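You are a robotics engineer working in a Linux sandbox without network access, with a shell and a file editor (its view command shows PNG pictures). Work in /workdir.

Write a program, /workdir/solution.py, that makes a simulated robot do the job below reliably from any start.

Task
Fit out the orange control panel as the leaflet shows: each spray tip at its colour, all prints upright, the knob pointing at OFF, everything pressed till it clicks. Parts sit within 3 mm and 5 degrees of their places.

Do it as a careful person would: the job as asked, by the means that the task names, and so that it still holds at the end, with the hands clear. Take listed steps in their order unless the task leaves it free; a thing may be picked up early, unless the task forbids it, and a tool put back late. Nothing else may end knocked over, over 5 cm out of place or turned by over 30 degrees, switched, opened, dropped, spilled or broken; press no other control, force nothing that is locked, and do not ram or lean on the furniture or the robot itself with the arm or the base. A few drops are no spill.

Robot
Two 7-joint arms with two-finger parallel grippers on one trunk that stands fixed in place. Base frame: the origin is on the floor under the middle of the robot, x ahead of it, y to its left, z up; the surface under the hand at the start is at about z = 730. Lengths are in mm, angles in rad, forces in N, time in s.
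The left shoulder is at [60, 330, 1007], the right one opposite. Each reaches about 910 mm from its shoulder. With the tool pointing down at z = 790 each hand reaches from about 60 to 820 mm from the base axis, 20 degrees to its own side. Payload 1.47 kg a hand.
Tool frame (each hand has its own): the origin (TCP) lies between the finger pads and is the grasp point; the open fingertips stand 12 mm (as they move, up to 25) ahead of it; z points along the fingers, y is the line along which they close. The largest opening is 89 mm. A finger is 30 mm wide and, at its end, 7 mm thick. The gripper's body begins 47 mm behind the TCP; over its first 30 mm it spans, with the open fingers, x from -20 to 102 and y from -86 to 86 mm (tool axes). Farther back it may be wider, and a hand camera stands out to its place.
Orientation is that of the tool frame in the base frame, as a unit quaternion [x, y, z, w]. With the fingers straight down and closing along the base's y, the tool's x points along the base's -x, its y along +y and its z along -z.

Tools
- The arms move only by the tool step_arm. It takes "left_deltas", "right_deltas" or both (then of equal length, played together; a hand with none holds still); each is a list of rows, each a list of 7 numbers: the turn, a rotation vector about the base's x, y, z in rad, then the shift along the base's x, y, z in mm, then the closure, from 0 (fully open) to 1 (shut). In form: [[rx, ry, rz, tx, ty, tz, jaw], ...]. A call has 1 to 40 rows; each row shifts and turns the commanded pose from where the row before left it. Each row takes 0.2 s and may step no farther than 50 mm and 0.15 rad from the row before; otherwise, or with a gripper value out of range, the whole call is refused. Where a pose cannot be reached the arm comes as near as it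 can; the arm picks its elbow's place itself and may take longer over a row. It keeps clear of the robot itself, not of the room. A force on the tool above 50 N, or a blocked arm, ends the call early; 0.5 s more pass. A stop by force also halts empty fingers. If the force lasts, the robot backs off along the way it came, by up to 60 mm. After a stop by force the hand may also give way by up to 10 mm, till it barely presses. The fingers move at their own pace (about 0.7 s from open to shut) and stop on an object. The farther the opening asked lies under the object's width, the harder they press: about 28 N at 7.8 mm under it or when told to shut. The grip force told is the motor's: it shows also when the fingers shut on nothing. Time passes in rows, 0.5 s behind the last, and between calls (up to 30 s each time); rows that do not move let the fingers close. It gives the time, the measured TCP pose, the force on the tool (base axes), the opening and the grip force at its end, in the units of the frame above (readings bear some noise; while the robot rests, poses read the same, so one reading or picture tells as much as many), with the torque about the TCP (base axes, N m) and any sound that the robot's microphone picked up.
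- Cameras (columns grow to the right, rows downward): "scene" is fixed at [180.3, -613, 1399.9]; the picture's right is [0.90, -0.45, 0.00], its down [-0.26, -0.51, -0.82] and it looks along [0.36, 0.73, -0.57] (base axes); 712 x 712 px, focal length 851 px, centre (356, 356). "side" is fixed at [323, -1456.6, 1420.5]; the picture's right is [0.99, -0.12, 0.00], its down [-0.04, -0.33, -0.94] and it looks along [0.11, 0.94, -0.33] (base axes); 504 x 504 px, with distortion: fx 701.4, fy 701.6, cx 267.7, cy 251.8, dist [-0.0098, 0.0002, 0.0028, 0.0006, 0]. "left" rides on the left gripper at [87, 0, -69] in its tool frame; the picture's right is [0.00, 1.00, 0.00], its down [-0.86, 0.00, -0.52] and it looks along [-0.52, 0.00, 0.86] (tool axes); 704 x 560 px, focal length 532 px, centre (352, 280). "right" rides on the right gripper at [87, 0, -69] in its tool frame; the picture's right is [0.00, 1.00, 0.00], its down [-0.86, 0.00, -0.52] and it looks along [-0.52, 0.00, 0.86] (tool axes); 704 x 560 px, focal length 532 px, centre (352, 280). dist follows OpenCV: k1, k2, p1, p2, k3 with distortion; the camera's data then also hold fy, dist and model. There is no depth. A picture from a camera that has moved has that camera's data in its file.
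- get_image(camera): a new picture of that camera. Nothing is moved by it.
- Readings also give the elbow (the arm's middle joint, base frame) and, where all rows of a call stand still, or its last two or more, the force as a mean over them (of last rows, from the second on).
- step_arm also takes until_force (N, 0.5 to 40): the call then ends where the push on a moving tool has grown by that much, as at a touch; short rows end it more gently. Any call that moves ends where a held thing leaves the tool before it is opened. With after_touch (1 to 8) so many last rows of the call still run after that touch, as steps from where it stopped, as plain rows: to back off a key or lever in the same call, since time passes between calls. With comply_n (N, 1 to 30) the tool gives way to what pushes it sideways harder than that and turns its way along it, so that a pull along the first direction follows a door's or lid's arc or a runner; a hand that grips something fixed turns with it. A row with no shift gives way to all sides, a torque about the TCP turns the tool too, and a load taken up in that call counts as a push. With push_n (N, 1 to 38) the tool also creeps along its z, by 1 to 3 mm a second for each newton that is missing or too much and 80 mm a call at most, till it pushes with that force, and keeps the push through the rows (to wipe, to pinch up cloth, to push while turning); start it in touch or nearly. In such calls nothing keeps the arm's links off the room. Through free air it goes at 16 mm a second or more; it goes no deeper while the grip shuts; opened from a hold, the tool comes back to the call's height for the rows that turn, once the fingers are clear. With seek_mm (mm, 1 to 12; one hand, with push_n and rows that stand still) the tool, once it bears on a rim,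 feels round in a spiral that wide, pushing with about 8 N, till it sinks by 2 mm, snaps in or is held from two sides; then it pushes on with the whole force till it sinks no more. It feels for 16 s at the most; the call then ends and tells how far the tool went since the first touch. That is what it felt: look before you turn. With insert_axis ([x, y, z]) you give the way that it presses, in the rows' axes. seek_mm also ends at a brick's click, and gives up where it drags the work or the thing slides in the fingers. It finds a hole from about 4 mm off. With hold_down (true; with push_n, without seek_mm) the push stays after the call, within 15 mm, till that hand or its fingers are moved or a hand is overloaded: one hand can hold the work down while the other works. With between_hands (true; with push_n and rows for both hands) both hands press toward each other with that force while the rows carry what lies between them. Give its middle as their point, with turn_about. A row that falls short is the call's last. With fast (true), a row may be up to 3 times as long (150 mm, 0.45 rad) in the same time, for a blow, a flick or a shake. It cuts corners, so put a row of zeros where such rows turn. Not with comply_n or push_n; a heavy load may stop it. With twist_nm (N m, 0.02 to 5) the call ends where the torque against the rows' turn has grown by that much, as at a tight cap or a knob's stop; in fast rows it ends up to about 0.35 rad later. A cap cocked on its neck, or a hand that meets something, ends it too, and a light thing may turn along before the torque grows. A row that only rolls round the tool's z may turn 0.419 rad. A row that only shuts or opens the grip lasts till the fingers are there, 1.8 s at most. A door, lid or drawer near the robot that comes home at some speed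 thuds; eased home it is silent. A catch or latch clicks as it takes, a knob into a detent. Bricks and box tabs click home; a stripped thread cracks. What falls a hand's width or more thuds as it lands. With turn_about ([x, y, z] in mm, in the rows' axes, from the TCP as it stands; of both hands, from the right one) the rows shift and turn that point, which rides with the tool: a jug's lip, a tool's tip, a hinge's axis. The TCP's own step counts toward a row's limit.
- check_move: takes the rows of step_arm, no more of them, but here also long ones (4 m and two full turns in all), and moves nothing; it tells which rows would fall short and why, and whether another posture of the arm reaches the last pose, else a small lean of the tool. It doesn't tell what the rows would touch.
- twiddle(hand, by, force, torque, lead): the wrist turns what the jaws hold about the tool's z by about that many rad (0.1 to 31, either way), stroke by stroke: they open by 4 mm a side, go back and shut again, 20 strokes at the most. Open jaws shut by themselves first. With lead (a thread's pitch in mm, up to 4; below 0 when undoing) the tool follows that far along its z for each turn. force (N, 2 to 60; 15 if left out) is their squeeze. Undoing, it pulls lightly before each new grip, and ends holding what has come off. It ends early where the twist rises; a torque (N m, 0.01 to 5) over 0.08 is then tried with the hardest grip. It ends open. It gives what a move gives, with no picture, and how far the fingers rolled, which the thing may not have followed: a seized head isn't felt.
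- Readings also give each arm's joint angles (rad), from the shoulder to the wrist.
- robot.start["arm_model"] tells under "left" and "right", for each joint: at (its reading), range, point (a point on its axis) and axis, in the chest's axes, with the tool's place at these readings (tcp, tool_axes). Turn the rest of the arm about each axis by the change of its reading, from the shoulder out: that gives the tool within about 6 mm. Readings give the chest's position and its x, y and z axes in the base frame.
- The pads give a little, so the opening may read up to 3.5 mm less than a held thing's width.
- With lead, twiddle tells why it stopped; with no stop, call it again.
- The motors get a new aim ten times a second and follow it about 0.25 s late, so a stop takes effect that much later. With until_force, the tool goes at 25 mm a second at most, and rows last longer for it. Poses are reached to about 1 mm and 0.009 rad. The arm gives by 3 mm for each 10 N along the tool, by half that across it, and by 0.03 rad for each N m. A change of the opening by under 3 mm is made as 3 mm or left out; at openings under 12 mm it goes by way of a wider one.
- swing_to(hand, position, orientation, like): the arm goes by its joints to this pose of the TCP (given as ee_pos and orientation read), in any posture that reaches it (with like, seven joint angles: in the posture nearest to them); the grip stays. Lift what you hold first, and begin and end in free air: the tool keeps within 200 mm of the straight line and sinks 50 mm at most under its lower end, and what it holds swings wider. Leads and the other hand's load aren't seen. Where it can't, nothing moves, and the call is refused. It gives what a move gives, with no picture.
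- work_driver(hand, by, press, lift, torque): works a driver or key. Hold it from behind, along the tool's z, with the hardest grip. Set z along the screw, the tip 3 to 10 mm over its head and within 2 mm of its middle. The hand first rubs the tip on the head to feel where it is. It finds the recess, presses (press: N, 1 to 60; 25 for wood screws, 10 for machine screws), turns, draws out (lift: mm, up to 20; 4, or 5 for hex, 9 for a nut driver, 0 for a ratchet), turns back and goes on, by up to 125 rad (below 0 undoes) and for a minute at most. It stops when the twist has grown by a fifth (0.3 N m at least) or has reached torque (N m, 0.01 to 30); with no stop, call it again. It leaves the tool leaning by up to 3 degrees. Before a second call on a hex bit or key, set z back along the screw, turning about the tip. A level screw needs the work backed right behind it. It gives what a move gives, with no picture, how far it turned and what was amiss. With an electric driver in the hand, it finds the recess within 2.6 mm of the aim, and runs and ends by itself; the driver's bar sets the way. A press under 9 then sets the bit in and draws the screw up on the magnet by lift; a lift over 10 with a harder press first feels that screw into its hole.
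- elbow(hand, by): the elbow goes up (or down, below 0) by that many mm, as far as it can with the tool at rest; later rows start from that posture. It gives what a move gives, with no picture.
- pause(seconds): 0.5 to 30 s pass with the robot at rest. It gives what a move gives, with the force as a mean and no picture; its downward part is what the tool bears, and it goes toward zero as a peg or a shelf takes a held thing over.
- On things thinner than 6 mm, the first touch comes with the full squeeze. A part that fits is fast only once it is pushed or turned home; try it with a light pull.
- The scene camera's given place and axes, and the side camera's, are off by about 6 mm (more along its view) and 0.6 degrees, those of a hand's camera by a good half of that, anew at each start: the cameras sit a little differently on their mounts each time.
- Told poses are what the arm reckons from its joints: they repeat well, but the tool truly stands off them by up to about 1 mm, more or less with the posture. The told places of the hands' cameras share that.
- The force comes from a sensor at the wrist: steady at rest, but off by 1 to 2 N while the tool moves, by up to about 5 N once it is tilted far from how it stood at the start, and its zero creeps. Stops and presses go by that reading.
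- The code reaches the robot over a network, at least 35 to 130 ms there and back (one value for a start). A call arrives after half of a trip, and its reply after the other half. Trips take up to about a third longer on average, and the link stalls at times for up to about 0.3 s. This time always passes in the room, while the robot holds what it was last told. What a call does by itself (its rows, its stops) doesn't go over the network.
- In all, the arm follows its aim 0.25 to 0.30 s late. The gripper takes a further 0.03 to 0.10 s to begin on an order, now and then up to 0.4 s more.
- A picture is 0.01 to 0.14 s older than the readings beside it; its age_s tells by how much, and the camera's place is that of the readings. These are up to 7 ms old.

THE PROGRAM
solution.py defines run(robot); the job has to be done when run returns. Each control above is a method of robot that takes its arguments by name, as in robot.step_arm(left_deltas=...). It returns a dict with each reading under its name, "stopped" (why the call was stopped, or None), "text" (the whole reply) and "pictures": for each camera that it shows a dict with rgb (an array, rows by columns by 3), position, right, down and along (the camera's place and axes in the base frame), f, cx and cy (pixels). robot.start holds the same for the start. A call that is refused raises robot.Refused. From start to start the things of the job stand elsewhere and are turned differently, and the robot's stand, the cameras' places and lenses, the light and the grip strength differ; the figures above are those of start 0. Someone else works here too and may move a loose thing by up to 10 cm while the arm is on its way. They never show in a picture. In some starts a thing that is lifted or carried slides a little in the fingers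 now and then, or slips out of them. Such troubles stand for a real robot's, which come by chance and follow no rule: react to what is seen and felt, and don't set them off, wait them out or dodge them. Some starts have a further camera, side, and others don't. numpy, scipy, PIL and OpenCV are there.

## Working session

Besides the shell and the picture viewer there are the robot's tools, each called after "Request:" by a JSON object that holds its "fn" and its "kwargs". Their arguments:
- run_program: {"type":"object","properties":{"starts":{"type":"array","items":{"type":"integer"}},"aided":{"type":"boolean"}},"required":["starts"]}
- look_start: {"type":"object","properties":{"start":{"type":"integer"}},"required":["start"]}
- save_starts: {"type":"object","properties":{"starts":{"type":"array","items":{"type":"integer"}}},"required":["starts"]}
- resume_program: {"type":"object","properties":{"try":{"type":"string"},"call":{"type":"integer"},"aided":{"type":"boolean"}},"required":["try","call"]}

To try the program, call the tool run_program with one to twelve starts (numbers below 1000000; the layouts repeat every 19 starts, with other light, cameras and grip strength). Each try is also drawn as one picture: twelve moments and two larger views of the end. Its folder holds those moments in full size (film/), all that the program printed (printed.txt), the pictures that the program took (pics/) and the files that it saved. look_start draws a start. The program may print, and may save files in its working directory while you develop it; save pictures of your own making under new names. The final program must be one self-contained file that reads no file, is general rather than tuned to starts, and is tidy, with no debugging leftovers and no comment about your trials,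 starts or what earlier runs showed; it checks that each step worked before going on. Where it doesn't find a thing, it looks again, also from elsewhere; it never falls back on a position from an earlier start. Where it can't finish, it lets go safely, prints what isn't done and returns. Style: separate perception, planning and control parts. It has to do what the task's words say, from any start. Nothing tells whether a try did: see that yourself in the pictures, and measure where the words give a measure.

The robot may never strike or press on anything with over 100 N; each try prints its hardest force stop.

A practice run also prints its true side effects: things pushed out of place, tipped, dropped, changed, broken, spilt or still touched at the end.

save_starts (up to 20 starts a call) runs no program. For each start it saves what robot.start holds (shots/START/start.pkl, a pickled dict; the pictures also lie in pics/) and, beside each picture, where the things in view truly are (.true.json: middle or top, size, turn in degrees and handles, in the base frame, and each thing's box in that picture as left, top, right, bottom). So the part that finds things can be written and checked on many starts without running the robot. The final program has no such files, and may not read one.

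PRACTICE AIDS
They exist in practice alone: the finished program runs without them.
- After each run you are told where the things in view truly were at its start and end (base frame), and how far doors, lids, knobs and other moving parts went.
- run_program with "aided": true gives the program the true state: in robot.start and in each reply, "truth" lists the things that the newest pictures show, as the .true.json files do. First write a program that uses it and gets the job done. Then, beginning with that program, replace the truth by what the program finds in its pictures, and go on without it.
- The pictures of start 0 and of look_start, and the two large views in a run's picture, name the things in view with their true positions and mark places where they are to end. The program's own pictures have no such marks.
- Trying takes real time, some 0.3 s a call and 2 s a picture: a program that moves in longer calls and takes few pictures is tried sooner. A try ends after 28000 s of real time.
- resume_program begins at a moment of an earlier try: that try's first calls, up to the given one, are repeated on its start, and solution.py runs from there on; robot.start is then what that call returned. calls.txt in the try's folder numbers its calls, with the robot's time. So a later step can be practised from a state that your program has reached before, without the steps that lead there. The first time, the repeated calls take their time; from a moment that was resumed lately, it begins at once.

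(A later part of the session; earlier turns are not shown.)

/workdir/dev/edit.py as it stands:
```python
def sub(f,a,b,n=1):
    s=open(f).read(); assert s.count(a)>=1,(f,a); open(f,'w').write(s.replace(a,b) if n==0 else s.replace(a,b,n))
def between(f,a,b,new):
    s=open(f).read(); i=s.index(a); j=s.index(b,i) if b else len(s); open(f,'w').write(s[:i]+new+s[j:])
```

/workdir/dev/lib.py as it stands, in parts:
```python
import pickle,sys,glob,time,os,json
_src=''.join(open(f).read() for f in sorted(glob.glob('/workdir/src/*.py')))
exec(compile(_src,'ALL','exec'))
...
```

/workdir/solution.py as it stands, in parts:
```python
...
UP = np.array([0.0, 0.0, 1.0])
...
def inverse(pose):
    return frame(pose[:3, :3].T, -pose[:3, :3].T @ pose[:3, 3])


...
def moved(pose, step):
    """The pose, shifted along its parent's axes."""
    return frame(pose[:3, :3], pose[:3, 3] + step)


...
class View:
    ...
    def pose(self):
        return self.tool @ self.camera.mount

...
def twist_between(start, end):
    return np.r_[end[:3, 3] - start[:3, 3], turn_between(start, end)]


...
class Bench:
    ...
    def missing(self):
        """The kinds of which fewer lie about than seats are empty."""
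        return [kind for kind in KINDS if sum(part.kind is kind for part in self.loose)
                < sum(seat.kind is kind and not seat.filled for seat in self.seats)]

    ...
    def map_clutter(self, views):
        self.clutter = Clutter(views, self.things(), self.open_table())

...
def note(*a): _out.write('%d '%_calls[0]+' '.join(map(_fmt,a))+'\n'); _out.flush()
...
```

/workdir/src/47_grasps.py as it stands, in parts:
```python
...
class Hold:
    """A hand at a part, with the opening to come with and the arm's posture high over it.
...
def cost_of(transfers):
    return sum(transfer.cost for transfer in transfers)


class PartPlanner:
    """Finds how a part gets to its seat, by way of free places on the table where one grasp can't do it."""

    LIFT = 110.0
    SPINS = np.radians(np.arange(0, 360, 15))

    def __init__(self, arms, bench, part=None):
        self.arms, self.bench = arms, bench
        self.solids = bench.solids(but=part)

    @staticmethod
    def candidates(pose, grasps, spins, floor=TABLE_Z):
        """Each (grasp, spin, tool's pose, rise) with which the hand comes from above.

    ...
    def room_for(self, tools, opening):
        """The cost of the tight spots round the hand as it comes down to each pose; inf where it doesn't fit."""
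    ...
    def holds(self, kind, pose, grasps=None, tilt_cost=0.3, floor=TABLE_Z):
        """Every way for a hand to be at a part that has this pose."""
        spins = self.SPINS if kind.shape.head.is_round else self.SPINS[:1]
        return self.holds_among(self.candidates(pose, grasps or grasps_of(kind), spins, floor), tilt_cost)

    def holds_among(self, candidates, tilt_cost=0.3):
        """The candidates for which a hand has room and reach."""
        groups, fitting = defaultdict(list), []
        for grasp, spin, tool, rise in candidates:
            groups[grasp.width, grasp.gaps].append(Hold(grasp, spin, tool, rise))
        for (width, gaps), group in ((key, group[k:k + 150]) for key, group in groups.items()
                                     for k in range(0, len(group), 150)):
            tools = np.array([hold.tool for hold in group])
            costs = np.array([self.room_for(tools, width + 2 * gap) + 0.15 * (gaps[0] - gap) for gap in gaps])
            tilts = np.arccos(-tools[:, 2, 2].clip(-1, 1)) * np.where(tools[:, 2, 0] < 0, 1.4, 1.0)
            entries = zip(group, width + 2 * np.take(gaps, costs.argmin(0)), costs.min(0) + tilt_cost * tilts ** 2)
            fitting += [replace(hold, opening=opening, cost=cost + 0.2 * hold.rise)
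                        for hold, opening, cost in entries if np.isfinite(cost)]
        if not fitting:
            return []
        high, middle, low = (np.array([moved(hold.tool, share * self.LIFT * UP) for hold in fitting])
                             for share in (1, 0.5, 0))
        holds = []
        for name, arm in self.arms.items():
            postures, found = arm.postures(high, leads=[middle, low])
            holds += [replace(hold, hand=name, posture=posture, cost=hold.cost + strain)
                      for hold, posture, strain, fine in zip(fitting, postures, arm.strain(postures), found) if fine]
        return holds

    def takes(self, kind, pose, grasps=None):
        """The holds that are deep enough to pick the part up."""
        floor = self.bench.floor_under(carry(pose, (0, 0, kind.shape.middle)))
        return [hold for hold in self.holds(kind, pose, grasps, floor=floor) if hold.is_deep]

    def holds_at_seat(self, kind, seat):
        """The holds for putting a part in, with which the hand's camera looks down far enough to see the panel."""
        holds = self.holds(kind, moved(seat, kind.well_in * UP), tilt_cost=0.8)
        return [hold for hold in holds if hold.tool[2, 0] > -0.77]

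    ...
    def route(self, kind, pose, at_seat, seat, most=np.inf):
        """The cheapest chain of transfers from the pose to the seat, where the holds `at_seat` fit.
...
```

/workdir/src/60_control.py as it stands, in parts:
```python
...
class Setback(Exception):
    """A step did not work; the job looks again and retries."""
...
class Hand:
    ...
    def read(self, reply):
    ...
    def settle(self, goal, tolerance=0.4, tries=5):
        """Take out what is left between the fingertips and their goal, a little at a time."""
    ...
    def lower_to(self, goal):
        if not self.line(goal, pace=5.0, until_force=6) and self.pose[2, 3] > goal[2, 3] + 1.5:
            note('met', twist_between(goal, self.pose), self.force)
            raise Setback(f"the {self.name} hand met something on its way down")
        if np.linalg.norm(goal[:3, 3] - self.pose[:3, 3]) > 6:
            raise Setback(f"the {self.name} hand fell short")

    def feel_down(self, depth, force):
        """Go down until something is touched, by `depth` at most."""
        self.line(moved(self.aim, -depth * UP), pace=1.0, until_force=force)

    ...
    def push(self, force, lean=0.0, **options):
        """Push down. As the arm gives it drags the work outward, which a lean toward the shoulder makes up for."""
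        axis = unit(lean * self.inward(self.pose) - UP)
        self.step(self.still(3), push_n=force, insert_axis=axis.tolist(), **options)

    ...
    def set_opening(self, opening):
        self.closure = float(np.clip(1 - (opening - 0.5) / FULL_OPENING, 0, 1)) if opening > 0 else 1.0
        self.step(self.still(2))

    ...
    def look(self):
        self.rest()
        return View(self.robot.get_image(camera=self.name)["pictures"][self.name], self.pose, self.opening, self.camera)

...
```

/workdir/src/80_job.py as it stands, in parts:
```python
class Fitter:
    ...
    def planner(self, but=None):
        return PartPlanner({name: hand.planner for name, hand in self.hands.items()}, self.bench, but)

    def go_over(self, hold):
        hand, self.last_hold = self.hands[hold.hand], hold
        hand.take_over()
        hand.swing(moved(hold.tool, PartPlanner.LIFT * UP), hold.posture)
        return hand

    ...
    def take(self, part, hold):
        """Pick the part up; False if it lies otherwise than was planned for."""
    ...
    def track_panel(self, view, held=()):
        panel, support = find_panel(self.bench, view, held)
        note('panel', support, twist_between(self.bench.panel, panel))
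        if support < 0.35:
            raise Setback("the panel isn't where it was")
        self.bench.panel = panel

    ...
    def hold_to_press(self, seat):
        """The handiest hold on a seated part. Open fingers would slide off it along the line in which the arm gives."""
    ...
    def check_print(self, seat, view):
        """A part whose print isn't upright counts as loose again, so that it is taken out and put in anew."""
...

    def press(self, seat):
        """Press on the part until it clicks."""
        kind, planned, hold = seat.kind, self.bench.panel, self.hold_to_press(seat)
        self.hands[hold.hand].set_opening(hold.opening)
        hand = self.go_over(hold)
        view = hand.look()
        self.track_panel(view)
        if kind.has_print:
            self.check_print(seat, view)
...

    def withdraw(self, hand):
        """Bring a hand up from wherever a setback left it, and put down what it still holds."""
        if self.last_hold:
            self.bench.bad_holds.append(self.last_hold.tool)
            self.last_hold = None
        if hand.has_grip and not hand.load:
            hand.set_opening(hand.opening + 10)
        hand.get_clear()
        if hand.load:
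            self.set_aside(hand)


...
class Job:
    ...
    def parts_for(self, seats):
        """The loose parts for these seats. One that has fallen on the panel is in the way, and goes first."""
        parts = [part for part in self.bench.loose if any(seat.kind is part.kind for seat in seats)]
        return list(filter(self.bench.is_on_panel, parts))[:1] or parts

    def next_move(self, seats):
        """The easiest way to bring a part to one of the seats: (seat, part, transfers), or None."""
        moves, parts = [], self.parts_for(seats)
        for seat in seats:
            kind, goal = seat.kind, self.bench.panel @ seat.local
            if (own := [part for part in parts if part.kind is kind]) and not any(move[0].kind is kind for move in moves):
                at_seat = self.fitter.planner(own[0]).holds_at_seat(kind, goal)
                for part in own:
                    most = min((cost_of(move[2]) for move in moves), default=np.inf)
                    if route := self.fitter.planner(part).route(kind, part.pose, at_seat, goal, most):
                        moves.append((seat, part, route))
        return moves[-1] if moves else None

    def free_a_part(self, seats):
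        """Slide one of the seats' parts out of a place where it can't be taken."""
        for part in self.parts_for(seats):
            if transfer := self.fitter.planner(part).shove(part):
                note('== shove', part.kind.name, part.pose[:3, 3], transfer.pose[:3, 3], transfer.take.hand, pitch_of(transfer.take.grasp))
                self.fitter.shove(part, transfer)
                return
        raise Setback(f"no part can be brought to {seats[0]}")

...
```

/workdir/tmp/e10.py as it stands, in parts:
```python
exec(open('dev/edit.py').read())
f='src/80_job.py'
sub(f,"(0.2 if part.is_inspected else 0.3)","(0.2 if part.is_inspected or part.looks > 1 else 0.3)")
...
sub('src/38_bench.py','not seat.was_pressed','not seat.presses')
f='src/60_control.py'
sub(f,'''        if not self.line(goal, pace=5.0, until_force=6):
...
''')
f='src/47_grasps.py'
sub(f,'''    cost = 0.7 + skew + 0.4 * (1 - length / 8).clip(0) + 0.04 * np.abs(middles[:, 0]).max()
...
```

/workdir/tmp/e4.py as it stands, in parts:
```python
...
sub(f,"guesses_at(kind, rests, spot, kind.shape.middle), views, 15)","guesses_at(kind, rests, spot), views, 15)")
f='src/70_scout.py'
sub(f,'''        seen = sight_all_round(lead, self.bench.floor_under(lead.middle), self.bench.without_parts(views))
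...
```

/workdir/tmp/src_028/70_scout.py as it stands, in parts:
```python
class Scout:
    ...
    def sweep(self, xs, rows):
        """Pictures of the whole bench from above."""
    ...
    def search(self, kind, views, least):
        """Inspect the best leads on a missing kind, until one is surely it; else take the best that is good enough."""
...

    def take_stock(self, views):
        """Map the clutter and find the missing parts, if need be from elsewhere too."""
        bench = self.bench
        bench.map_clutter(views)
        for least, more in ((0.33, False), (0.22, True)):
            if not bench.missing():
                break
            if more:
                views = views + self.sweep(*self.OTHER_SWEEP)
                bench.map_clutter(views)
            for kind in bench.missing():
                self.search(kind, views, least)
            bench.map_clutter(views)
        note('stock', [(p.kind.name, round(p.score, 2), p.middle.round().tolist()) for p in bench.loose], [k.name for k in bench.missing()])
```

```bash
cd /workdir && cat src/34_search.py src/35_prints.py
```

```text
def grid_of(radius, step):
    """Level shifts that fill a circle."""
    marks = np.arange(-np.floor(radius / step), np.floor(radius / step) + 1) * step
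    points = np.stack(np.meshgrid(marks, marks, [0.0]), -1).reshape(-1, 3)
    return points[np.linalg.norm(points, axis=1) <= radius + 1e-6]


def picture_moves(view, pose, shifts):
    return (view.project(pose[:3, 3] + shifts) - view.project(pose[:3, 3]))[:, None]


def edge_likeness(shape, pose, view, shifts):
    """For each shift of the pose: how well the picture bears out the shape's edges, from 0 to 1."""
    _, pixels, normals = view.edges_of(shape, pose)
    if len(pixels) < 20:
        return np.zeros(len(shifts))
    few = slice(None, None, len(pixels) // 150 + 1)
    doubled = np.c_[normals[few, 0] ** 2 - normals[few, 1] ** 2, 2 * normals[few].prod(1)]
    grain = sample(view.picture.grain(), pixels[few] + picture_moves(view, pose, shifts))
    return (grain * doubled).sum(-1).clip(0).mean(1)


def colour_likeness(shape, pose, view, shifts):
    """For each shift of the pose: how well the picture shows the shape's colours in it and not round it."""
    pixels, moves = view.project(carry(pose, shape.rim_points)), picture_moves(view, pose, shifts)
    low, high = pixels.min(0), pixels.max(0)
    cells = np.stack(np.meshgrid(*np.linspace(1.15 * low - 0.15 * high, 1.15 * high - 0.15 * low, 26).T), -1)
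    local = inverse(pose)
    colours = shape.cast(carry(local, view.pose[:3, 3]), view.rays(cells.reshape(-1, 2)) @ local[:3, :3].T)[1]
    colours, shown = colours.reshape(cells.shape[:2]), view.shows(cells)

    def agreement(colour, where):
        column, row = np.moveaxis(np.clip(cells[where & shown] + moves, 0, view.size - 1).astype(int), -1, 0)
        shares = view.picture.colour(COLOURS[colour])[row, column]
        return shares.mean(1) / 255 if shares.size else np.full(len(shifts), 0.5)

    present = [colour for colour in range(len(COLOURS))
               if (colours == colour).sum() >= 5 and shown[colours == colour].mean() > 0.4]
    inside = np.array([agreement(colour, colours == colour) for colour in present] or [0.0])
    near, nearby = (cv2.dilate(np.uint8(colours >= 0), np.ones((k, k), np.uint8)) > 0 for k in (3, 7))
    around = 1 - (shape.head.colour != "steel") * agreement(COLOURS.index(shape.head.colour), nearby & ~near)
    return np.exp(np.mean(np.log(inside + 0.03), 0)) * np.sqrt(around)


def likeness(shape, pose, view, shifts, doubt=0.0):
    """Edges and colours together. `doubt` discounts the colours, which mislead in the hand's shadow."""
    colours = colour_likeness(shape, pose, view, shifts)
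    return edge_likeness(shape, pose, view, shifts) * (doubt + (1 - doubt) * colours)


def views_on(views, point, radius, most=3):
    """The views that show a ball best: whole, near and from above."""
    def merit(view):
        way = view.pose[:3, 3] - point
        ring = view.project(point) + circle(0, 0, radius * view.focal / np.linalg.norm(way))[::6]
        whole = view.shows(ring, with_blanks=True).mean() * (way @ view.pose[:3, 2] < 0)
        return whole ** 6 * (0.15 + view.shows(ring).mean()) * unit(way)[2] ** 2 / np.linalg.norm(way)
    ranked = sorted(views, key=merit, reverse=True)
    return [view for view in ranked[:most] if merit(view) > max(0.3 * merit(ranked[0]), 1e-4)]


@dataclass(eq=False)
class Sighting:
    """A part that has been seen: how well the pictures bore it out, and how closely and often it was looked at."""
    kind: Kind
    pose: np.ndarray
    score: float
    is_inspected: bool = False
    looks: int = 0

    @property
    def middle(self):
        return carry(self.pose, (0, 0, self.kind.shape.middle))

    def overlaps(self, other):
        room = (min(self.kind.shape.head.width) + min(other.kind.shape.head.width)) / 2
        return np.linalg.norm(self.middle - other.middle) < 0.75 * room


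def best_fit(shape, guesses, views, reach, freedom, doubt=0.0):
    """The best of the guessed poses, each moved by up to `reach`, fitted to the edges: (pose, score)."""
    def scores(pose, shifts):
        return [likeness(shape, pose, view, shifts, doubt) for view in views]

    shifts = grid_of(reach, np.clip(reach / 10, 0.6, 1.5))
    totals = np.array([np.sum(scores(guess, shifts), 0) for guess in guesses])
    fitted = []
    for k in np.argsort(-totals.max(1))[:3]:
        pose = fit_edges(shape, moved(guesses[k], shifts[totals[k].argmax()]), views, freedom, (3, 2, 1.5)).pose
        fitted.append((pose, float(np.max(scores(pose, grid_of(0.7, 0.7)), 1).mean())))
    return max(fitted, key=lambda entry: entry[1])


def best_oblong(share, size, rim, yaws):
    """Where on a map an oblong has most of the share inside it and least in the rim round it: (response, pose)."""
    marks = np.arange(-np.ceil(max(size) / 2 / MAP_STEP) - 15, np.ceil(max(size) / 2 / MAP_STEP) + 16) * MAP_STEP
    offsets = np.stack(np.meshgrid(marks, marks, [0], indexing="ij"), -1)[:, :, 0]
    best = (-np.inf, np.eye(4))
    for yaw in np.radians(yaws):
        beyond = (np.abs(carry(turn(z=-yaw), offsets)[..., :2]) - np.divide(size, 2)).max(-1)
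        inside, outside = soft_step(-beyond, 1.0), np.abs(beyond - 6) < 6
        kernel = inside / inside.sum() - rim * outside / outside.sum()
        response = cv2.filter2D(np.float32(share), -1, np.float32(kernel), borderType=cv2.BORDER_CONSTANT)
        if response.max() > best[0]:
            best = (response.max(), moved(turn(z=yaw), MAP_POINTS[np.unravel_index(response.argmax(), response.shape)]))
    return best


def find_slab(shape, views):
    """A large oblong thing of one colour, such as the panel or the rack: (pose, score)."""
    share = top_view(views, colour_layer(shape.head.colour), -shape.low)
    rough = best_oblong(share, shape.head.width, 0.5, range(0, 180, 2))[1] @ shift(z=-shape.low)
    guesses = [rough @ shift(x=slide) @ turn(z=flip + yaw)
               for flip in (0, np.pi) for yaw in np.radians((-1.5, 0, 1.5)) for slide in (-16, 0, 16)]
    fits = [best_fit(shape, guesses, [view], 10, (5, 5, 0.5, 0.003, 0.003, 0.03))
            for view in views_on(views, rough[:3, 3], 60)]
    return max(fits, key=lambda entry: entry[1], default=(rough, 0.0))


def find_wall(views):
    """The y of the wall at the left, whose foot is a long straight edge on the table; None if there is none."""
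    tones = top_view(views, lambda view: np.dstack([view.picture.shades()[0], 3 * view.picture.tones()[..., 1:]]))
    seen = top_view(views, lambda view: view.free) > 0.5
    steps = np.linalg.norm(tones[:, 4:] - tones[:, :-4], axis=2) * (seen[:, 4:] & seen[:, :-4])
    line = np.median(steps[(MAP_X > 280) & (MAP_X < 680)], 0) * (MAP_Y[2:-2] > 420)
    return MAP_Y[2:-2][np.argmax(line > 0.8 * line.max())] if line.max() > 0.08 else None


def find_leaflets(views):
    """Poses of the middles of the leaflets' feet, where the table gives way to paper; x points behind them."""
    paper = ndimage.uniform_filter1d(top_view(views, colour_layer("white")), 3, axis=0)
    seen = top_view(views, lambda view: view.free) > 0.5
    rise = (np.roll(paper, -2, 0) - np.roll(paper, 2, 0) - 0.3) * seen * ((MAP_X > 600) & (MAP_X < 900))[:, None]
    leaflets = []
    for _ in range(3):
        response, pose = best_oblong(rise, (MAP_STEP, LEAFLET_WIDTH), 0, np.arange(-15, 15.1, 0.5))
        if response < 0.06:
            break
        leaflets.append(pose)
        rise[np.abs(carry(inverse(pose), MAP_POINTS)[..., 1]) < LEAFLET_WIDTH / 2] = -0.3
    return leaflets


def spots_on(share, radius, most, allowed=True):
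    """The places on a map where a patch of about this radius stands out best."""
    inner, outer = (cv2.GaussianBlur(np.float32(share), (0, 0), factor * radius / MAP_STEP) for factor in (0.55, 1.6))
    response = (inner - outer) * allowed
    peaks = np.argwhere((response == ndimage.maximum_filter(response, 9)) & (response > 0.04))
    return [MAP_POINTS[tuple(peak)] for peak in sorted(peaks, key=lambda peak: -response[tuple(peak)])[:most]]


def guesses_at(kind, rests, spot, height=None):
    """Poses of the kind, in each rest and heading, that put its middle or this height on its axis over the spot."""
    poses, height = [], kind.shape.middle if height is None else height
    for rest in rests:
        any_turn = abs(rest[2, 2]) > 0.99 and kind.shape.head.is_round and not (kind is KNOB and rest[2, 2] > 0)
        for yaw in [0.0] if any_turn else np.arange(0, 2 * np.pi, np.pi / 12):
            pose = turn(z=yaw) @ rest
            poses.append(moved(pose, spot - carry(pose, (0, 0, height)) * (1, 1, 0)))
    return poses


ON_TABLE, LEANING = (3, 3, 0.3, 0.01, 0.01, 0.15), (3, 3, 2, 0.15, 0.15, 0.15)


def sight_at(kind, guesses, views, reach, freedom=ON_TABLE, doubt=0.0):
    chosen = views_on(views, carry(guesses[0], (0, 0, kind.shape.middle)), kind.shape.radius + 6)
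    return Sighting(kind, *best_fit(kind.shape, guesses, chosen, reach, freedom, doubt)) if chosen else None


def better_of(seen, other):
    """The first sighting, unless the other is clearly better."""
    return other if other and other.score > 1.15 * seen.score else seen


def sight_leaning(seen, views, doubt=0.0):
    """The sighting again, in case the part leans on something."""
    shape = seen.kind.shape
    floor = carry(seen.pose, shape.rim_points)[:, 2].min()
    guesses = [seen.pose]
    for angle, way in itertools.product((0.2, 0.4, 0.6), np.arange(6) * np.pi / 3):
        axis = turn(z=heading(seen.pose, 2) + way)[:3, 1]
        tipped = shift(*seen.middle) @ turn(*angle * axis) @ shift(*-seen.middle) @ seen.pose
        guesses.append(moved(tipped, (floor - carry(tipped, shape.rim_points)[:, 2].min()) * UP))
    leaning = sight_at(seen.kind, guesses, views, 6, LEANING, doubt)
    tips = leaning and np.linalg.norm(leaning.pose[2, :3] - seen.pose[2, :3]) > 0.1
    return better_of(seen, leaning) if tips else seen


def cue_spots(kind, views, allowed):
    """The places on the table where the kind's telltale colour shows."""
    colour, height, radius = kind.cue
    share = top_view(views, colour_layer(colour), carry(kind.usual_rests[0], (0, 0, height))[2])
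    return spots_on(share, radius, 14 if colour == "black" else 4, allowed)


def sight_all_round(lead, floor, views):
    """How a part lies near the lead, from slanted views of several sides; None if they don't show the place."""
    kind, spot = lead.kind, np.r_[lead.middle[:2], floor]
    sightings = [sight_at(kind, guesses_at(kind, rests, spot), views, 15)
                 for rests in ([kind.standing], [kind.inverted], kind.lying + kind.propped)]
    best = max((sight_leaning(seen, views) for seen in sightings if seen), key=lambda seen: seen.score, default=None)
    return best and better_of(best, sight_at(kind, [lead.pose], views, 4, LEANING))


def fit_print(kind, pose, view):
    """The pose, turned about its axis and slid across it so that the part's print lies on the picture's.

    Returns it with how well they match, from 0 to 1.
    """
    step, spare = 0.25, 10
    half = int(max(np.linalg.norm(np.vstack(mark), axis=1).max() for mark in kind.marks) / step) + 8

    def detail(image, size):
        return cv2.GaussianBlur(image, (0, 0), size / step) - cv2.GaussianBlur(image, (0, 0), 3 * size / step)

    line = np.arange(-half - spare, half + spare + 1) * step
    pixels = view.project(carry(pose, np.stack(np.meshgrid(line, line, [kind.shape.face]), -1)[:, :, 0]))
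    light = np.log(sample(view.picture.rgb(), pixels)[..., 1] + 25) * kind.ink
    drawings = [np.zeros((2 * half + 1,) * 2, np.uint8) for _ in kind.marks]
    for drawing, mark in zip(drawings, kind.marks):
        for corners in mark:
            cv2.fillPoly(drawing, [np.int32(np.round(16 * (corners / step + half)))], 1, shift=4)

    def matches(angles, size):
        picture = np.tanh(detail(light, size) / 0.08) * np.float32(view.shows(pixels))
        templates = [np.tanh(detail(np.float32(drawing), size) / 0.25) for drawing in drawings]
        for angle in angles:
            warp = cv2.getRotationMatrix2D((half, half), -np.degrees(angle), 1)
            maps = [cv2.matchTemplate(picture, cv2.warpAffine(t, warp, t.shape) / np.abs(t).sum(), cv2.TM_CCORR)
                    for t in templates]
            slip = np.mean([cv2.minMaxLoc(response)[3] for response in maps], 0) - spare
            yield np.mean([response.max() for response in maps]), angle, *(slip * step)

    if not kind.shape.head.is_round:
        match, angle, _, _ = max(matches((0, np.pi), 0.35))
        return pose @ turn(z=angle), match
    rough = max(matches(np.radians(np.arange(0, 360, 3)), 0.6))[1]
    fine = np.array(list(matches(rough + np.radians(np.arange(-8, 8.1, 0.4)), 0.3)))
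    weights = (fine[:, 0] - np.percentile(fine[:, 0], 70)).clip(1e-9)
    _, angle, x, y = weights @ fine / weights.sum()
    return pose @ shift(x, y) @ turn(z=angle), fine[:, 0].max()


def read_labels(panel, views):
    """The colour of the label at each tip's hole."""
    shares = np.zeros((len(LABELS), len(TIP_COLOURS)))
    for row, label in zip(shares, LABELS):
        points = carry(panel, np.array([*label, 0]) + grid_of(3, 1) * (4, 0.8, 0))
        for view in views_on(views, points.mean(0), 20):
            pixels = view.project(points)
            row += [sample(view.picture.colour(name), pixels[None]).mean() for name in TIP_COLOURS]
    return [TIP_COLOURS[k] for k in linear_sum_assignment(shares, maximize=True)[1]]


class Clutter:
    """Whatever else stands on the bench: the space through which no view shows the bare table."""

    LAYERS = np.arange(2.0, 100.0, 4.0)
    TALLEST = 70.0

    def __init__(self, views, known, open_table):
        bare, other = (np.zeros((len(self.LAYERS), *open_table.shape), np.uint8) for _ in range(2))
        for view in views:
            pixels = view.project(MAP_POINTS)
            seen = view.without(known, margin=6).shows(pixels) & open_table
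            table, tape = (sample(view.picture.colour(name), pixels) > 100 for name in ("table", "yellow"))
            is_bare = table & (np.abs(sample(view.picture.shades()[0], pixels)) < 0.22) | ndimage.binary_dilation(tape)
            is_bare = ndimage.binary_opening(is_bare | ~seen, iterations=2, border_value=1)
            eye = view.pose[:3, 3]
            for layer, height in enumerate(self.LAYERS[self.LAYERS < self.TALLEST]):
                shrink = 1 - height / (eye[2] - TABLE_Z)
                warp = np.c_[shrink * np.eye(2), (1 - shrink) * (eye - MAP_POINTS[0, 0])[1::-1] / MAP_STEP]
                for votes, where in ((bare, seen & is_bare), (other, seen & ~is_bare)):
                    votes[layer] += cv2.warpAffine(np.uint8(where), warp, where.shape[::-1], flags=cv2.INTER_NEAREST)
        filled = np.logical_and.accumulate(other > 4 * bare, 0)
        filled &= ndimage.binary_opening(filled[3], np.ones((3, 3)))
        filled |= ndimage.binary_closing(filled, np.ones((1, 9, 9)))
        self.gaps = self.gaps_round(filled)

    @classmethod
    def gaps_round(cls, filled):
        """How far each cell is from a filled one, in thirds of a mm."""
        level = [(MAP_STEP * cv2.distanceTransform(np.uint8(~layer), cv2.DIST_L2, 0).clip(0, 100)) ** 2 for layer in filled]
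        gaps = np.zeros(filled.shape, np.uint8)
        for layer, height in enumerate(cls.LAYERS):
            squares = reduce(np.minimum, (square + int(height - other) ** 2 for square, other in zip(level, cls.LAYERS)))
            gaps[layer] = np.round(3 * np.sqrt(squares)).clip(0, 255)
        return gaps

    def distance(self, points):
        cells = (points - MAP_POINTS[0, 0] - (0, 0, self.LAYERS[0])) / (MAP_STEP, MAP_STEP, 4.0)
        cells = np.moveaxis(cells, -1, 0)[[2, 0, 1]]
        return ndimage.map_coordinates(self.gaps, cells, output=float, order=1, mode="nearest") / 3 - 1
```

```bash
cd /workdir && cat src/40_kinematics.py src/45_room.py; which pyflakes flake8 pylint black ruff; python3 -c "import pyflakes" 
```

```text
# =============================================================================
# Planning
# =============================================================================


def box_points(xs, ys, zs, spacing):
    """Points on the surface of a box."""
    axes = [np.linspace(a, b, max(2, int(np.ceil(abs(b - a) / spacing)) + 1)) for a, b in (xs, ys, zs)]
    grid = np.stack(np.meshgrid(*axes, indexing="ij"), -1)
    skin = np.ones(grid.shape[:3], bool)
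    skin[1:-1, 1:-1, 1:-1] = False
    return grid[skin]


@cache
def gripper_points(opening):
    """Outline of a hand in its tool frame: (points on the fingers, points on the rest)."""
    half, tip = opening / 2, fingertip_reach(opening)
    finger = np.vstack([box_points((-15, 15), (half, half + 7), (tip - 36, tip), 5),
                        box_points((-10, 10), (half + 13, half + 13.5), (tip - 36, tip - 13), 6)])
    linkage = np.vstack([box_points((-15, 15), (half, half + 20), (tip - 48, tip - 35), 11),
                         box_points((-10, 10), (half + 20, half + 32), (tip - 62, tip - 48), 12),
                         box_points((-10, 10), (half + 32, half + 44), (tip - 85, tip - 62), 12)])
    mirror = np.array([1, -1, 1])
    rest = np.vstack([linkage, linkage * mirror,
                      box_points((-28, 28), (-54, 54), (-95, -45), 18),
                      box_points((-38, 38), (-54, 54), (-180, -95), 28),
                      box_points((-60, -30), (-24, 24), (-118, -76), 15),
                      carry(CAMERA_MOUNT, box_points((-16, 16), (-15, 15), (-29, 1), 15)),
                      np.linspace((38, 0, -125), (80, 0, -95), 4)])
    return np.vstack([finger, finger * mirror]), rest


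class Kinematics:
    """One arm's joints, from the model that the robot reports."""

    LIMIT_MARGIN = np.array([0.3, 0.2, 0.3, 0.33, 0.4, 0.2, 0.42])
    SWIVELS = (0.0, 0.35, -0.35, 0.75, -0.75)

    def __init__(self, model, chest):
        self.zero = np.array(model["at"], float)
        self.limits = np.array(model["range"], float)
        self.points = np.array(model["point"], float) + chest
        self.axes = unit(model["axis"])
        self.skews = np.array([np.cross(np.eye(3), axis) for axis in self.axes])
        self.tool = frame(Rotation.from_matrix(np.array(model["tool_axes"]).T).as_matrix(),
                          np.array(model["tcp"]) + chest)
        self.shoulder = self.points[0]

    def forward(self, q):
        """Tool poses, joint points and joint axes for rows of joint angles."""
        rot = np.tile(np.eye(3), (len(q), 1, 1))
        offset = np.zeros((len(q), 3))
        points, axes = [], []
        for i, skew in enumerate(self.skews):
            points.append(rot @ self.points[i] + offset)
            axes.append(rot @ self.axes[i])
            angle = (q[:, i] - self.zero[i])[:, None, None]
            rot = rot @ (np.eye(3) + np.sin(angle) * skew + (1 - np.cos(angle)) * (skew @ skew))
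            offset = points[-1] - rot @ self.points[i]
        poses = np.tile(np.eye(4), (len(q), 1, 1))
        poses[:, :3, :3] = rot @ self.tool[:3, :3]
        poses[:, :3, 3] = rot @ self.tool[:3, 3] + offset
        return poses, np.stack(points, 1), np.stack(axes, 1)

    def pose_at(self, posture):
        return self.forward(posture[None])[0][0]

    def solve(self, poses, seeds, rounds=16, keep_swivel=True):
        """Joint angles near the seeds, and whether each is usable. The third joint sets the elbow's swivel."""
        q = np.array(seeds, float)
        for _ in range(rounds):
            now, points, axes = self.forward(q)
            spin = Rotation.from_matrix(poses[:, :3, :3] @ now[:, :3, :3].transpose(0, 2, 1)).as_rotvec()
            error = np.hstack([(poses[:, :3, 3] - now[:, :3, 3]) / 300, spin])
            if np.abs(error).max() < 2e-4:
                break
            jac = np.concatenate([np.cross(axes, now[:, None, :3, 3] - points) / 300, axes], 2)
            jac[:, 2] *= not keep_swivel
            step = jac @ np.linalg.solve(jac.transpose(0, 2, 1) @ jac + 4e-4 * np.eye(6), error[..., None])
            step = step[..., 0]
            q += step * np.minimum(1, 0.4 / np.abs(step).max(1, keepdims=True).clip(1e-9))
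            q[:, 6] = wrap(q[:, 6])
        slack = np.minimum(q - self.limits[:, 0], self.limits[:, 1] - q)
        stretch = np.linalg.norm(points[:, 4] - self.shoulder, axis=1)
        return q, (np.abs(error).max(1) < 2e-3) & (slack > self.LIMIT_MARGIN).all(1) & (stretch < 638)

    def seeds(self, poses, swivel):
        """Elbow-up starting guesses."""
        q = np.tile([0, 0.3, swivel, 1.7, 0, 1.0, 0], (len(poses), 1)).astype(float)
        wrist = poses[:, :3, 3] - 247 * poses[:, :3, 2] - self.shoulder
        q[:, 0] = np.arctan2(wrist[:, 1], wrist[:, 0]) * np.sign(self.axes[0, 2]) - swivel
        now, _, axes = self.forward(q)
        spin = Rotation.from_matrix(poses[:, :3, :3] @ now[:, :3, :3].transpose(0, 2, 1)).as_quat()
        q[:, 6] = wrap(2 * np.arctan2(spin[:, 2], spin[:, 3]) * np.sign(axes[:, 6, 2]))
        return q

    def balls(self, q):
        """Spheres that enclose the arm from the elbow to the flange: (centres, radii)."""
        poses, points, axes = self.forward(q)
        elbow, wrist, flange = points[:, 3], points[:, 4], poses[:, :3, 3] - 170 * poses[:, :3, 2]
        knuckle = poses[:, :3, 3] - 247 * poses[:, :3, 2]
        near, far = (2 * elbow + wrist) / 3, (elbow + 2 * wrist) / 3
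        centres = [elbow - 30 * axes[:, 3], elbow + 65 * axes[:, 3], near + 25 * axes[:, 3],
                   far + 35 * axes[:, 5], wrist + 60 * axes[:, 5], wrist,
                   (wrist + knuckle) / 2, knuckle, (knuckle + flange) / 2, flange]
        return np.stack(centres, 1), np.array([80, 75, 90, 85, 62, 62, 60, 55, 52, 48.0])


@dataclass
class Solid:
    """A box, or a cylinder along z, centred on its pose."""
    pose: np.ndarray
    half: tuple
    is_round: bool = False

    def distance(self, points):
        local = (points - self.pose[:3, 3]) @ self.pose[:3, :3]
        if self.is_round:
            out = np.stack([np.hypot(local[..., 0], local[..., 1]) - self.half[0],
                            np.abs(local[..., 2]) - self.half[2]], -1)
        else:
            out = np.abs(local) - self.half
        return np.linalg.norm(np.maximum(out, 0), axis=-1) + np.minimum(out.max(-1), 0)


@dataclass
class Room:
    """The wall at the left and the leaflets at the back. Until they are seen, they are taken to be close."""
    wall_y: float = 490.0
    leaflets: list = field(default_factory=lambda: [shift(710, y, TABLE_Z) for y in (-400, 0, 400)])

    def distance(self, points):
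        nearest = self.wall_y - points[..., 1]
        for leaflet in self.leaflets:
            x, y, z = np.moveaxis(carry(inverse(leaflet), points), -1, 0)
            ahead = z * np.sin(LEAFLET_LEAN) - x * np.cos(LEAFLET_LEAN)
            beside, above = np.abs(y) - LEAFLET_WIDTH / 2 - 5, z - LEAFLET_HEIGHT
            nearest = np.minimum(nearest, np.maximum.reduce([ahead, beside, above]))
        return nearest


def spread(poses, points):
    """The points of a frame at each of several poses."""
    return np.einsum("nij,pj->npi", poses[:, :3, :3], points) + poses[:, None, :3, 3]


def clearance(points, solids, within):
    """For each row of points, the least distance to any of the solids, up to `within`."""
    least = np.full(points.shape[:2], float(within))
    low = points[..., 2] < TABLE_Z + Clutter.TALLEST + within
    if low.any():
        points = points[low]
        centre = points.mean(0)
        extent = np.linalg.norm(points - centre, axis=1).max() + within
        for solid in solids:
            if solid.distance(centre[None])[0] < extent:
                least[low] = np.minimum(least[low], solid.distance(points))
    return least.min(1)


class ArmPlanner:
    """Postures and joint-space routes of one arm that keep off the room and the other arm."""

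    ARM_MARGIN = 12.0
    WANTED_GAPS = (6, 25, 115, 20, 30)
    HAND = np.vstack(gripper_points(FULL_OPENING))[::5]

    def __init__(self, kinematics, room):
        self.kin = kinematics
        self.room = room
        side = np.sign(kinematics.shoulder[1])
        self.rest_pose = shift(340, 300 if side > 0 else -400, 1050) @ turn(z=-1.3 * side) @ TOOL_DOWN
        self.rest_posture = self.kin.solve(self.rest_pose[None], self.kin.seeds(self.rest_pose[None], 0.0))[0][0]
        self.parked_arm = None

    def arm_room(self, q):
        centres, radii = self.kin.balls(q)
        return (np.minimum(self.room.distance(centres), centres[..., 2] - TABLE_Z - 45) - radii).min(1)

    def strain(self, q):
        """A cost for postures that are swivelled, stretched or close to the room."""
        return 0.15 * np.abs(q[:, 2]) + 0.3 * (1.0 - q[:, 3]).clip(0) + 0.3 * (1 - self.arm_room(q) / 50).clip(0)

    def postures(self, poses, leads=()):
        """The best posture for each pose, and whether it holds also at the pose's leads (shifted poses)."""
        poses = np.asarray(poses, float).reshape(-1, 4, 4)
        best, found = np.zeros((len(poses), 7)), np.zeros(len(poses), bool)
        knuckle = poses[:, :3, 3] - 247 * poses[:, :3, 2]
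        open_ = np.linalg.norm(knuckle - self.kin.shoulder, axis=1) < 715
        for swivel in self.kin.SWIVELS:
            rows = np.flatnonzero(open_ & ~found)
            if not len(rows):
                break
            q, good = self.kin.solve(poses[rows], self.kin.seeds(poses[rows], swivel))
            good &= self.arm_room(q) > self.ARM_MARGIN
            if self.parked_arm and good.any():
                good[good] = (self.gaps(q[good], self.parked_arm)[:, 3:] > self.WANTED_GAPS[3:]).all(1)
            for lead in leads:
                if good.any():
                    there, fine = self.kin.solve(lead[rows[good]], q[good], rounds=10)
                    smooth = np.abs(there - q[good]).max(1) < 0.9
                    good[good] = fine & smooth & (self.arm_room(there) > self.ARM_MARGIN)
            best[rows[good]], found[rows[good]] = q[good], True
        return best, found

    def gaps(self, q, other):
        """For rows of joint angles: how far arm and hand keep off the room, the table and the other arm."""
        hand = spread(self.kin.forward(q)[0], self.HAND)
        centres, radii = self.kin.balls(q)
        apart = np.linalg.norm(centres[:, :, None] - other[0], axis=-1) - radii[:, None] - other[1]
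        hand_apart = np.linalg.norm(hand[:, :, None] - other[0], axis=-1) - other[1]
        return np.stack([self.arm_room(q), self.room.distance(hand).min(1), hand[..., 2].min(1) - TABLE_Z,
                         apart.min((1, 2)), hand_apart.min((1, 2))], 1)

    def straightened(self, start, end, legs):
        """Postures from start to end whose tool keeps near the straight line, or None."""
        guesses = np.linspace(start, end, legs + 1)
        poses = self.kin.forward(guesses)[0]
        for pose, share in zip(poses[1:-1], np.arange(1, legs) / legs):
            wanted = poses[0] * (1 - share) + poses[-1] * share
            pose[:3, :3] = swing_onto(pose[:3, 2], wanted[:3, 2]) @ pose[:3, :3]
            pose[:3, 3] = wanted[:3, 3]
        q, good = self.kin.solve(poses[1:-1], guesses[1:-1], keep_swivel=False)
        return [*q, end] if good.all() else None

    def route(self, start, end, other):
        """Postures to swing through from start to end, or None. `other` is the other arm as (centres, radii)."""
        wanted = np.minimum(self.WANTED_GAPS, self.gaps(np.array([start, end]), other).min(0) - 4)

        def free(a, b):
            return (self.gaps(np.linspace(a, b, 25), other) >= wanted).all()

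        if free(start, end):
            return [end]
        for legs in (2, 4):
            stops = self.straightened(start, end, legs)
            if stops and all(free(a, b) for a, b in zip([start] + stops, stops)):
                return stops
        ends = self.kin.forward(np.array([start, end]))[0][:, :3, 3]
        spots = [(min(p[0], 520), np.clip(p[1], -400, self.room.wall_y - 220), 1000) for p in (ends.mean(0), *ends)]
        q, found = self.postures([moved(turn(z=yaw) @ TOOL_DOWN, spot) for spot in spots + [self.rest_pose[:3, 3]]
                                  for yaw in np.arange(-3, 3.1, 0.75)])
        q = sorted(q[found], key=lambda via: np.abs(via - start).max() + np.abs(via - end).max())
        firsts, lasts = [via for via in q if free(start, via)], [via for via in q if free(via, end)]
        for first, last in sorted(itertools.product(firsts, lasts), key=lambda pair: np.abs(pair[0] - pair[1]).max()):
            if first is last:
                return [first, end]
            if free(first, last):
                return [first, last, end]
        return None

    def outline(self, q):
        """The whole arm as (centres, radii), for the other arm to avoid."""
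        centres, radii = self.kin.balls(q[None])
        hand = carry(self.kin.pose_at(q), [(20, 0, -100), (0, 0, -20)])
        return np.vstack([centres[0], hand]), np.r_[radii, 100, 70]


def viewing_poses(target, distance, slants, yaws):
    """Tool poses whose camera looks at the target, slanted from the vertical by each of the slants."""
    camera_ahead = CAMERA_MOUNT @ shift(z=distance)
    lean = np.arctan2(-CAMERA_MOUNT[0, 2], CAMERA_MOUNT[2, 2])
    poses = []
    for slant, yaw in itertools.product(slants, yaws):
        tool = turn(z=yaw) @ turn(y=lean - slant) @ TOOL_DOWN
        poses.append(moved(tool, np.asarray(target, float) - (tool @ camera_ahead)[:3, 3]))
    return np.array(poses)

which: no pyflakes in (/usr/local/sbin:/usr/local/bin:/usr/sbin:/usr/bin:/sbin:/bin)
which: no flake8 in (/usr/local/sbin:/usr/local/bin:/usr/sbin:/usr/bin:/sbin:/bin)
which: no pylint in (/usr/local/sbin:/usr/local/bin:/usr/sbin:/usr/bin:/sbin:/bin)
which: no black in (/usr/local/sbin:/usr/local/bin:/usr/sbin:/usr/bin:/sbin:/bin)
which: no ruff in (/usr/local/sbin:/usr/local/bin:/usr/sbin:/usr/bin:/sbin:/bin)
Traceback (most recent call last):
  File "<string>", line 1, in <module>
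    import pyflakes
ModuleNotFoundError: No module named 'pyflakes'
```

```bash
cd /workdir && cat > tmp/ed.py <<'E'
exec(open('dev/edit.py').read())
J='src/80_job.py'; C='src/60_control.py'; G='src/47_grasps.py'; S='src/70_scout.py'
between(S,'    def take_stock(self',None,'''    def find_missing(self, views, least):
        if kinds := self.bench.missing():
            for kind in kinds:
                self.search(kind, views, least)
            self.bench.map_clutter(views)

    def take_stock(self, views):
        """Map the clutter and find the missing parts, if need be from elsewhere too."""
        self.bench.map_clutter(views)
        self.find_missing(views, 0.33)
        if self.bench.missing():
            views = views + self.sweep(*self.OTHER_SWEEP)
            self.bench.map_clutter(views)
            self.find_missing(views, 0.22)
        note('stock', [(p.kind.name, round(p.score, 2), p.middle.round().tolist()) for p in self.bench.loose], [k.name for k in self.bench.missing()])
''')
between(G,'    def holds_among(self','    def takes(self','''    def holds_among(self, candidates, tilt_cost=0.3):
        """The candidates for which a hand has room and reach."""
        groups = defaultdict(list)
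        for grasp, spin, tool, rise in candidates:
            groups[grasp.width, grasp.gaps].append(Hold(grasp, spin, tool, rise))
        batches = [group[k:k + self.BATCH] for group in groups.values() for k in range(0, len(group), self.BATCH)]
        fitting = [hold for batch in batches for hold in self.with_room(batch, tilt_cost)]
        return self.within_reach(fitting) if fitting else []

    def with_room(self, holds, tilt_cost):
        """Of holds with one width, those where the fingers fit, each with its best opening and its cost."""
        width, gaps = holds[0].grasp.width, holds[0].grasp.gaps
        tools = np.array([hold.tool for hold in holds])
        costs = np.array([self.room_for(tools, width + 2 * gap) + 0.15 * (gaps[0] - gap) for gap in gaps])
        tilts = np.arccos(-tools[:, 2, 2].clip(-1, 1)) * np.where(tools[:, 2, 0] < 0, 1.4, 1.0)
        entries = zip(holds, width + 2 * np.take(gaps, costs.argmin(0)), costs.min(0) + tilt_cost * tilts ** 2)
        return [replace(hold, opening=opening, cost=cost + 0.2 * hold.rise)
                for hold, opening, cost in entries if np.isfinite(cost)]

    def within_reach(self, holds):
        """Each hold once for every arm that can come down to it, with that arm's posture."""
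        high, middle, low = (np.array([moved(hold.tool, share * self.LIFT * UP) for hold in holds])
                             for share in (1, 0.5, 0))
        reached = []
        for name, arm in self.arms.items():
            postures, found = arm.postures(high, leads=[middle, low])
            reached += [replace(hold, hand=name, posture=posture, cost=hold.cost + strain)
                        for hold, posture, strain, fine in zip(holds, postures, arm.strain(postures), found) if fine]
        return reached

''')
sub(G,'''    LIFT = 110.0
''','''    LIFT = 110.0
    BATCH = 150
''')
between(J,'    def press(self, seat)','    def withdraw(self','''    def touch_head(self, seat):
        """Set the fingertips on the seated part. Returns the hand, and its pose with the part home."""
        kind, planned, hold = seat.kind, self.bench.panel, self.hold_to_press(seat)
        self.hands[hold.hand].set_opening(hold.opening)
        hand = self.go_over(hold)
        view = hand.look()
        self.track_panel(view)
        if kind.has_print:
            self.check_print(seat, view)
        home = self.bench.panel @ inverse(planned) @ hold.tool
        hand.lower_to(moved(home, (kind.entry + 8) * UP))
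        hand.settle(moved(home, (kind.entry + 8) * UP))
        hand.feel_down(kind.entry + 12, 3)
        note('top', twist_between(home, hand.pose), hand.force)
        return hand, home

    def press(self, seat):
        """Press on the part until it has clicked and is down. One that stays up three times is put in anew."""
        hand, home = self.touch_head(seat)
        kind, clicks = seat.kind, hand.clicks
        seat.presses += 1

        def proud():
            return hand.pose[2, 3] - home[2, 3]

        for _ in range(3):
            hand.push(7)
            note('   7', twist_between(home, hand.pose), hand.force)
            if proud() < kind.well_in + 0.5:
                break
        seat.filled = seat.has_clicked or hand.clicks > clicks or -4 < proud() < kind.well_in + 2
        if not seat.filled:
            raise Setback(f"the {kind.name} doesn't sit in its seat")
        for force in (17, 21, 25, 30, 36):
            hand.push(force, lean=0.27)
            note('  ', force, twist_between(home, hand.pose), hand.force)
            seat.has_clicked |= hand.clicks > clicks
            if proud() < (2 if seat.has_clicked else -4):
                break
        seat.has_clicked &= proud() < 2.5
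        seat.filled = proud() < 2.5 or seat.presses < 3
        seat.home = seat.has_clicked or (seat.presses > 1 and -4 < proud() < 1)
        hand.rise(PartPlanner.LIFT + 15)
        if not seat.home:
            raise Setback(f"the {kind.name} hasn't clicked")

''')
between(J,'    def next_move(self','    def free_a_part','''    def next_move(self, seats):
        """The easiest way to bring a part to one of the seats: (seat, part, transfers), or None."""
        moves, parts = [], self.parts_for(seats)
        for seat in seats:
            kind, goal = seat.kind, self.bench.panel @ seat.local
            own = [part for part in parts if part.kind is kind]
            if not own or any(other.kind is kind for other, _, _ in moves):
                continue
            at_seat = self.fitter.planner(own[0]).holds_at_seat(kind, goal)
            for part in own:
                most = min((cost_of(route) for _, _, route in moves), default=np.inf)
                if route := self.fitter.planner(part).route(kind, part.pose, at_seat, goal, most):
                    moves.append((seat, part, route))
        return moves[-1] if moves else None

''')
E
python3 tmp/ed.py
cat > dev/final.py <<'E'
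import glob,re,ast,sys
parts=[]
for f in sorted(glob.glob('/workdir/src/*.py')):
    s=''.join(l for l in open(f) if not l.lstrip().startswith('note('))
    parts.append(s.strip('\n'))
s='\n\n\n'.join(parts)+'\n'
s=re.sub(r'\n{4,}','\n\n\n',s)
open(sys.argv[1] if len(sys.argv)>1 else '/workdir/solution.py','w').write(s)
t=ast.parse(s)
for i,l in enumerate(s.split('\n'),1):
    if len(l)>120: print('LONG',i,len(l),l.strip()[:60])
    if re.search(r'\bnote\(|pitch_of|traceback',l): print('DEBUG',i,l)
words=re.findall(r'\w+',s)
from collections import Counter
c=Counter(words)
for n in ast.walk(t):
    names=[]
    if isinstance(n,(ast.FunctionDef,ast.ClassDef)): names=[n.name]
    elif isinstance(n,ast.Name) and isinstance(n.ctx,ast.Store): names=[n.id]
    elif isinstance(n,ast.Attribute) and isinstance(n.ctx,ast.Store): names=[n.attr]
    elif isinstance(n,ast.alias): names=[n.asname or n.name]
    for x in names:
        if c[x]<2: print('UNUSED',x)
    if isinstance(n,ast.FunctionDef):
        loads={m.id for m in ast.walk(n) if isinstance(m,ast.Name) and isinstance(m.ctx,ast.Load)}
        st={m.id for m in ast.walk(n) if isinstance(m,ast.Name) and isinstance(m.ctx,ast.Store)}|{a.arg for a in n.args.args}
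        u=st-loads-{'_','self','cls'}
        if u: print('LOCAL',n.name,u)
print(len(s.split('\n')),'lines')
E
python3 dev/final.py tmp/final.py
```

```text
LONG 152 123 rims = {(self.lead, self.low), (0, self.low + self.lead), (0
LONG 171 123 spans += [tube(self.width[0] / 2)] if self.is_round else [sl
LONG 648 121 return np.concatenate([x] + [weight @ twist_between(pose, to
LONG 970 124 level = [(MAP_STEP * cv2.distanceTransform(np.uint8(~layer),
LONG 973 121 squares = reduce(np.minimum, (square + int(height - other) *
LONG 1107 124 return [[Seat(GROMMET, shift(*hole)) for hole in TIP_HOLES],
LONG 1801 122 transfers = [Transfer(take, cheapest[key(take)], pose, 1 + t
LOCAL read_labels {'row'}
UNUSED run
UNUSED __str__
LOCAL look_at_load {'support'}
2588 lines
```

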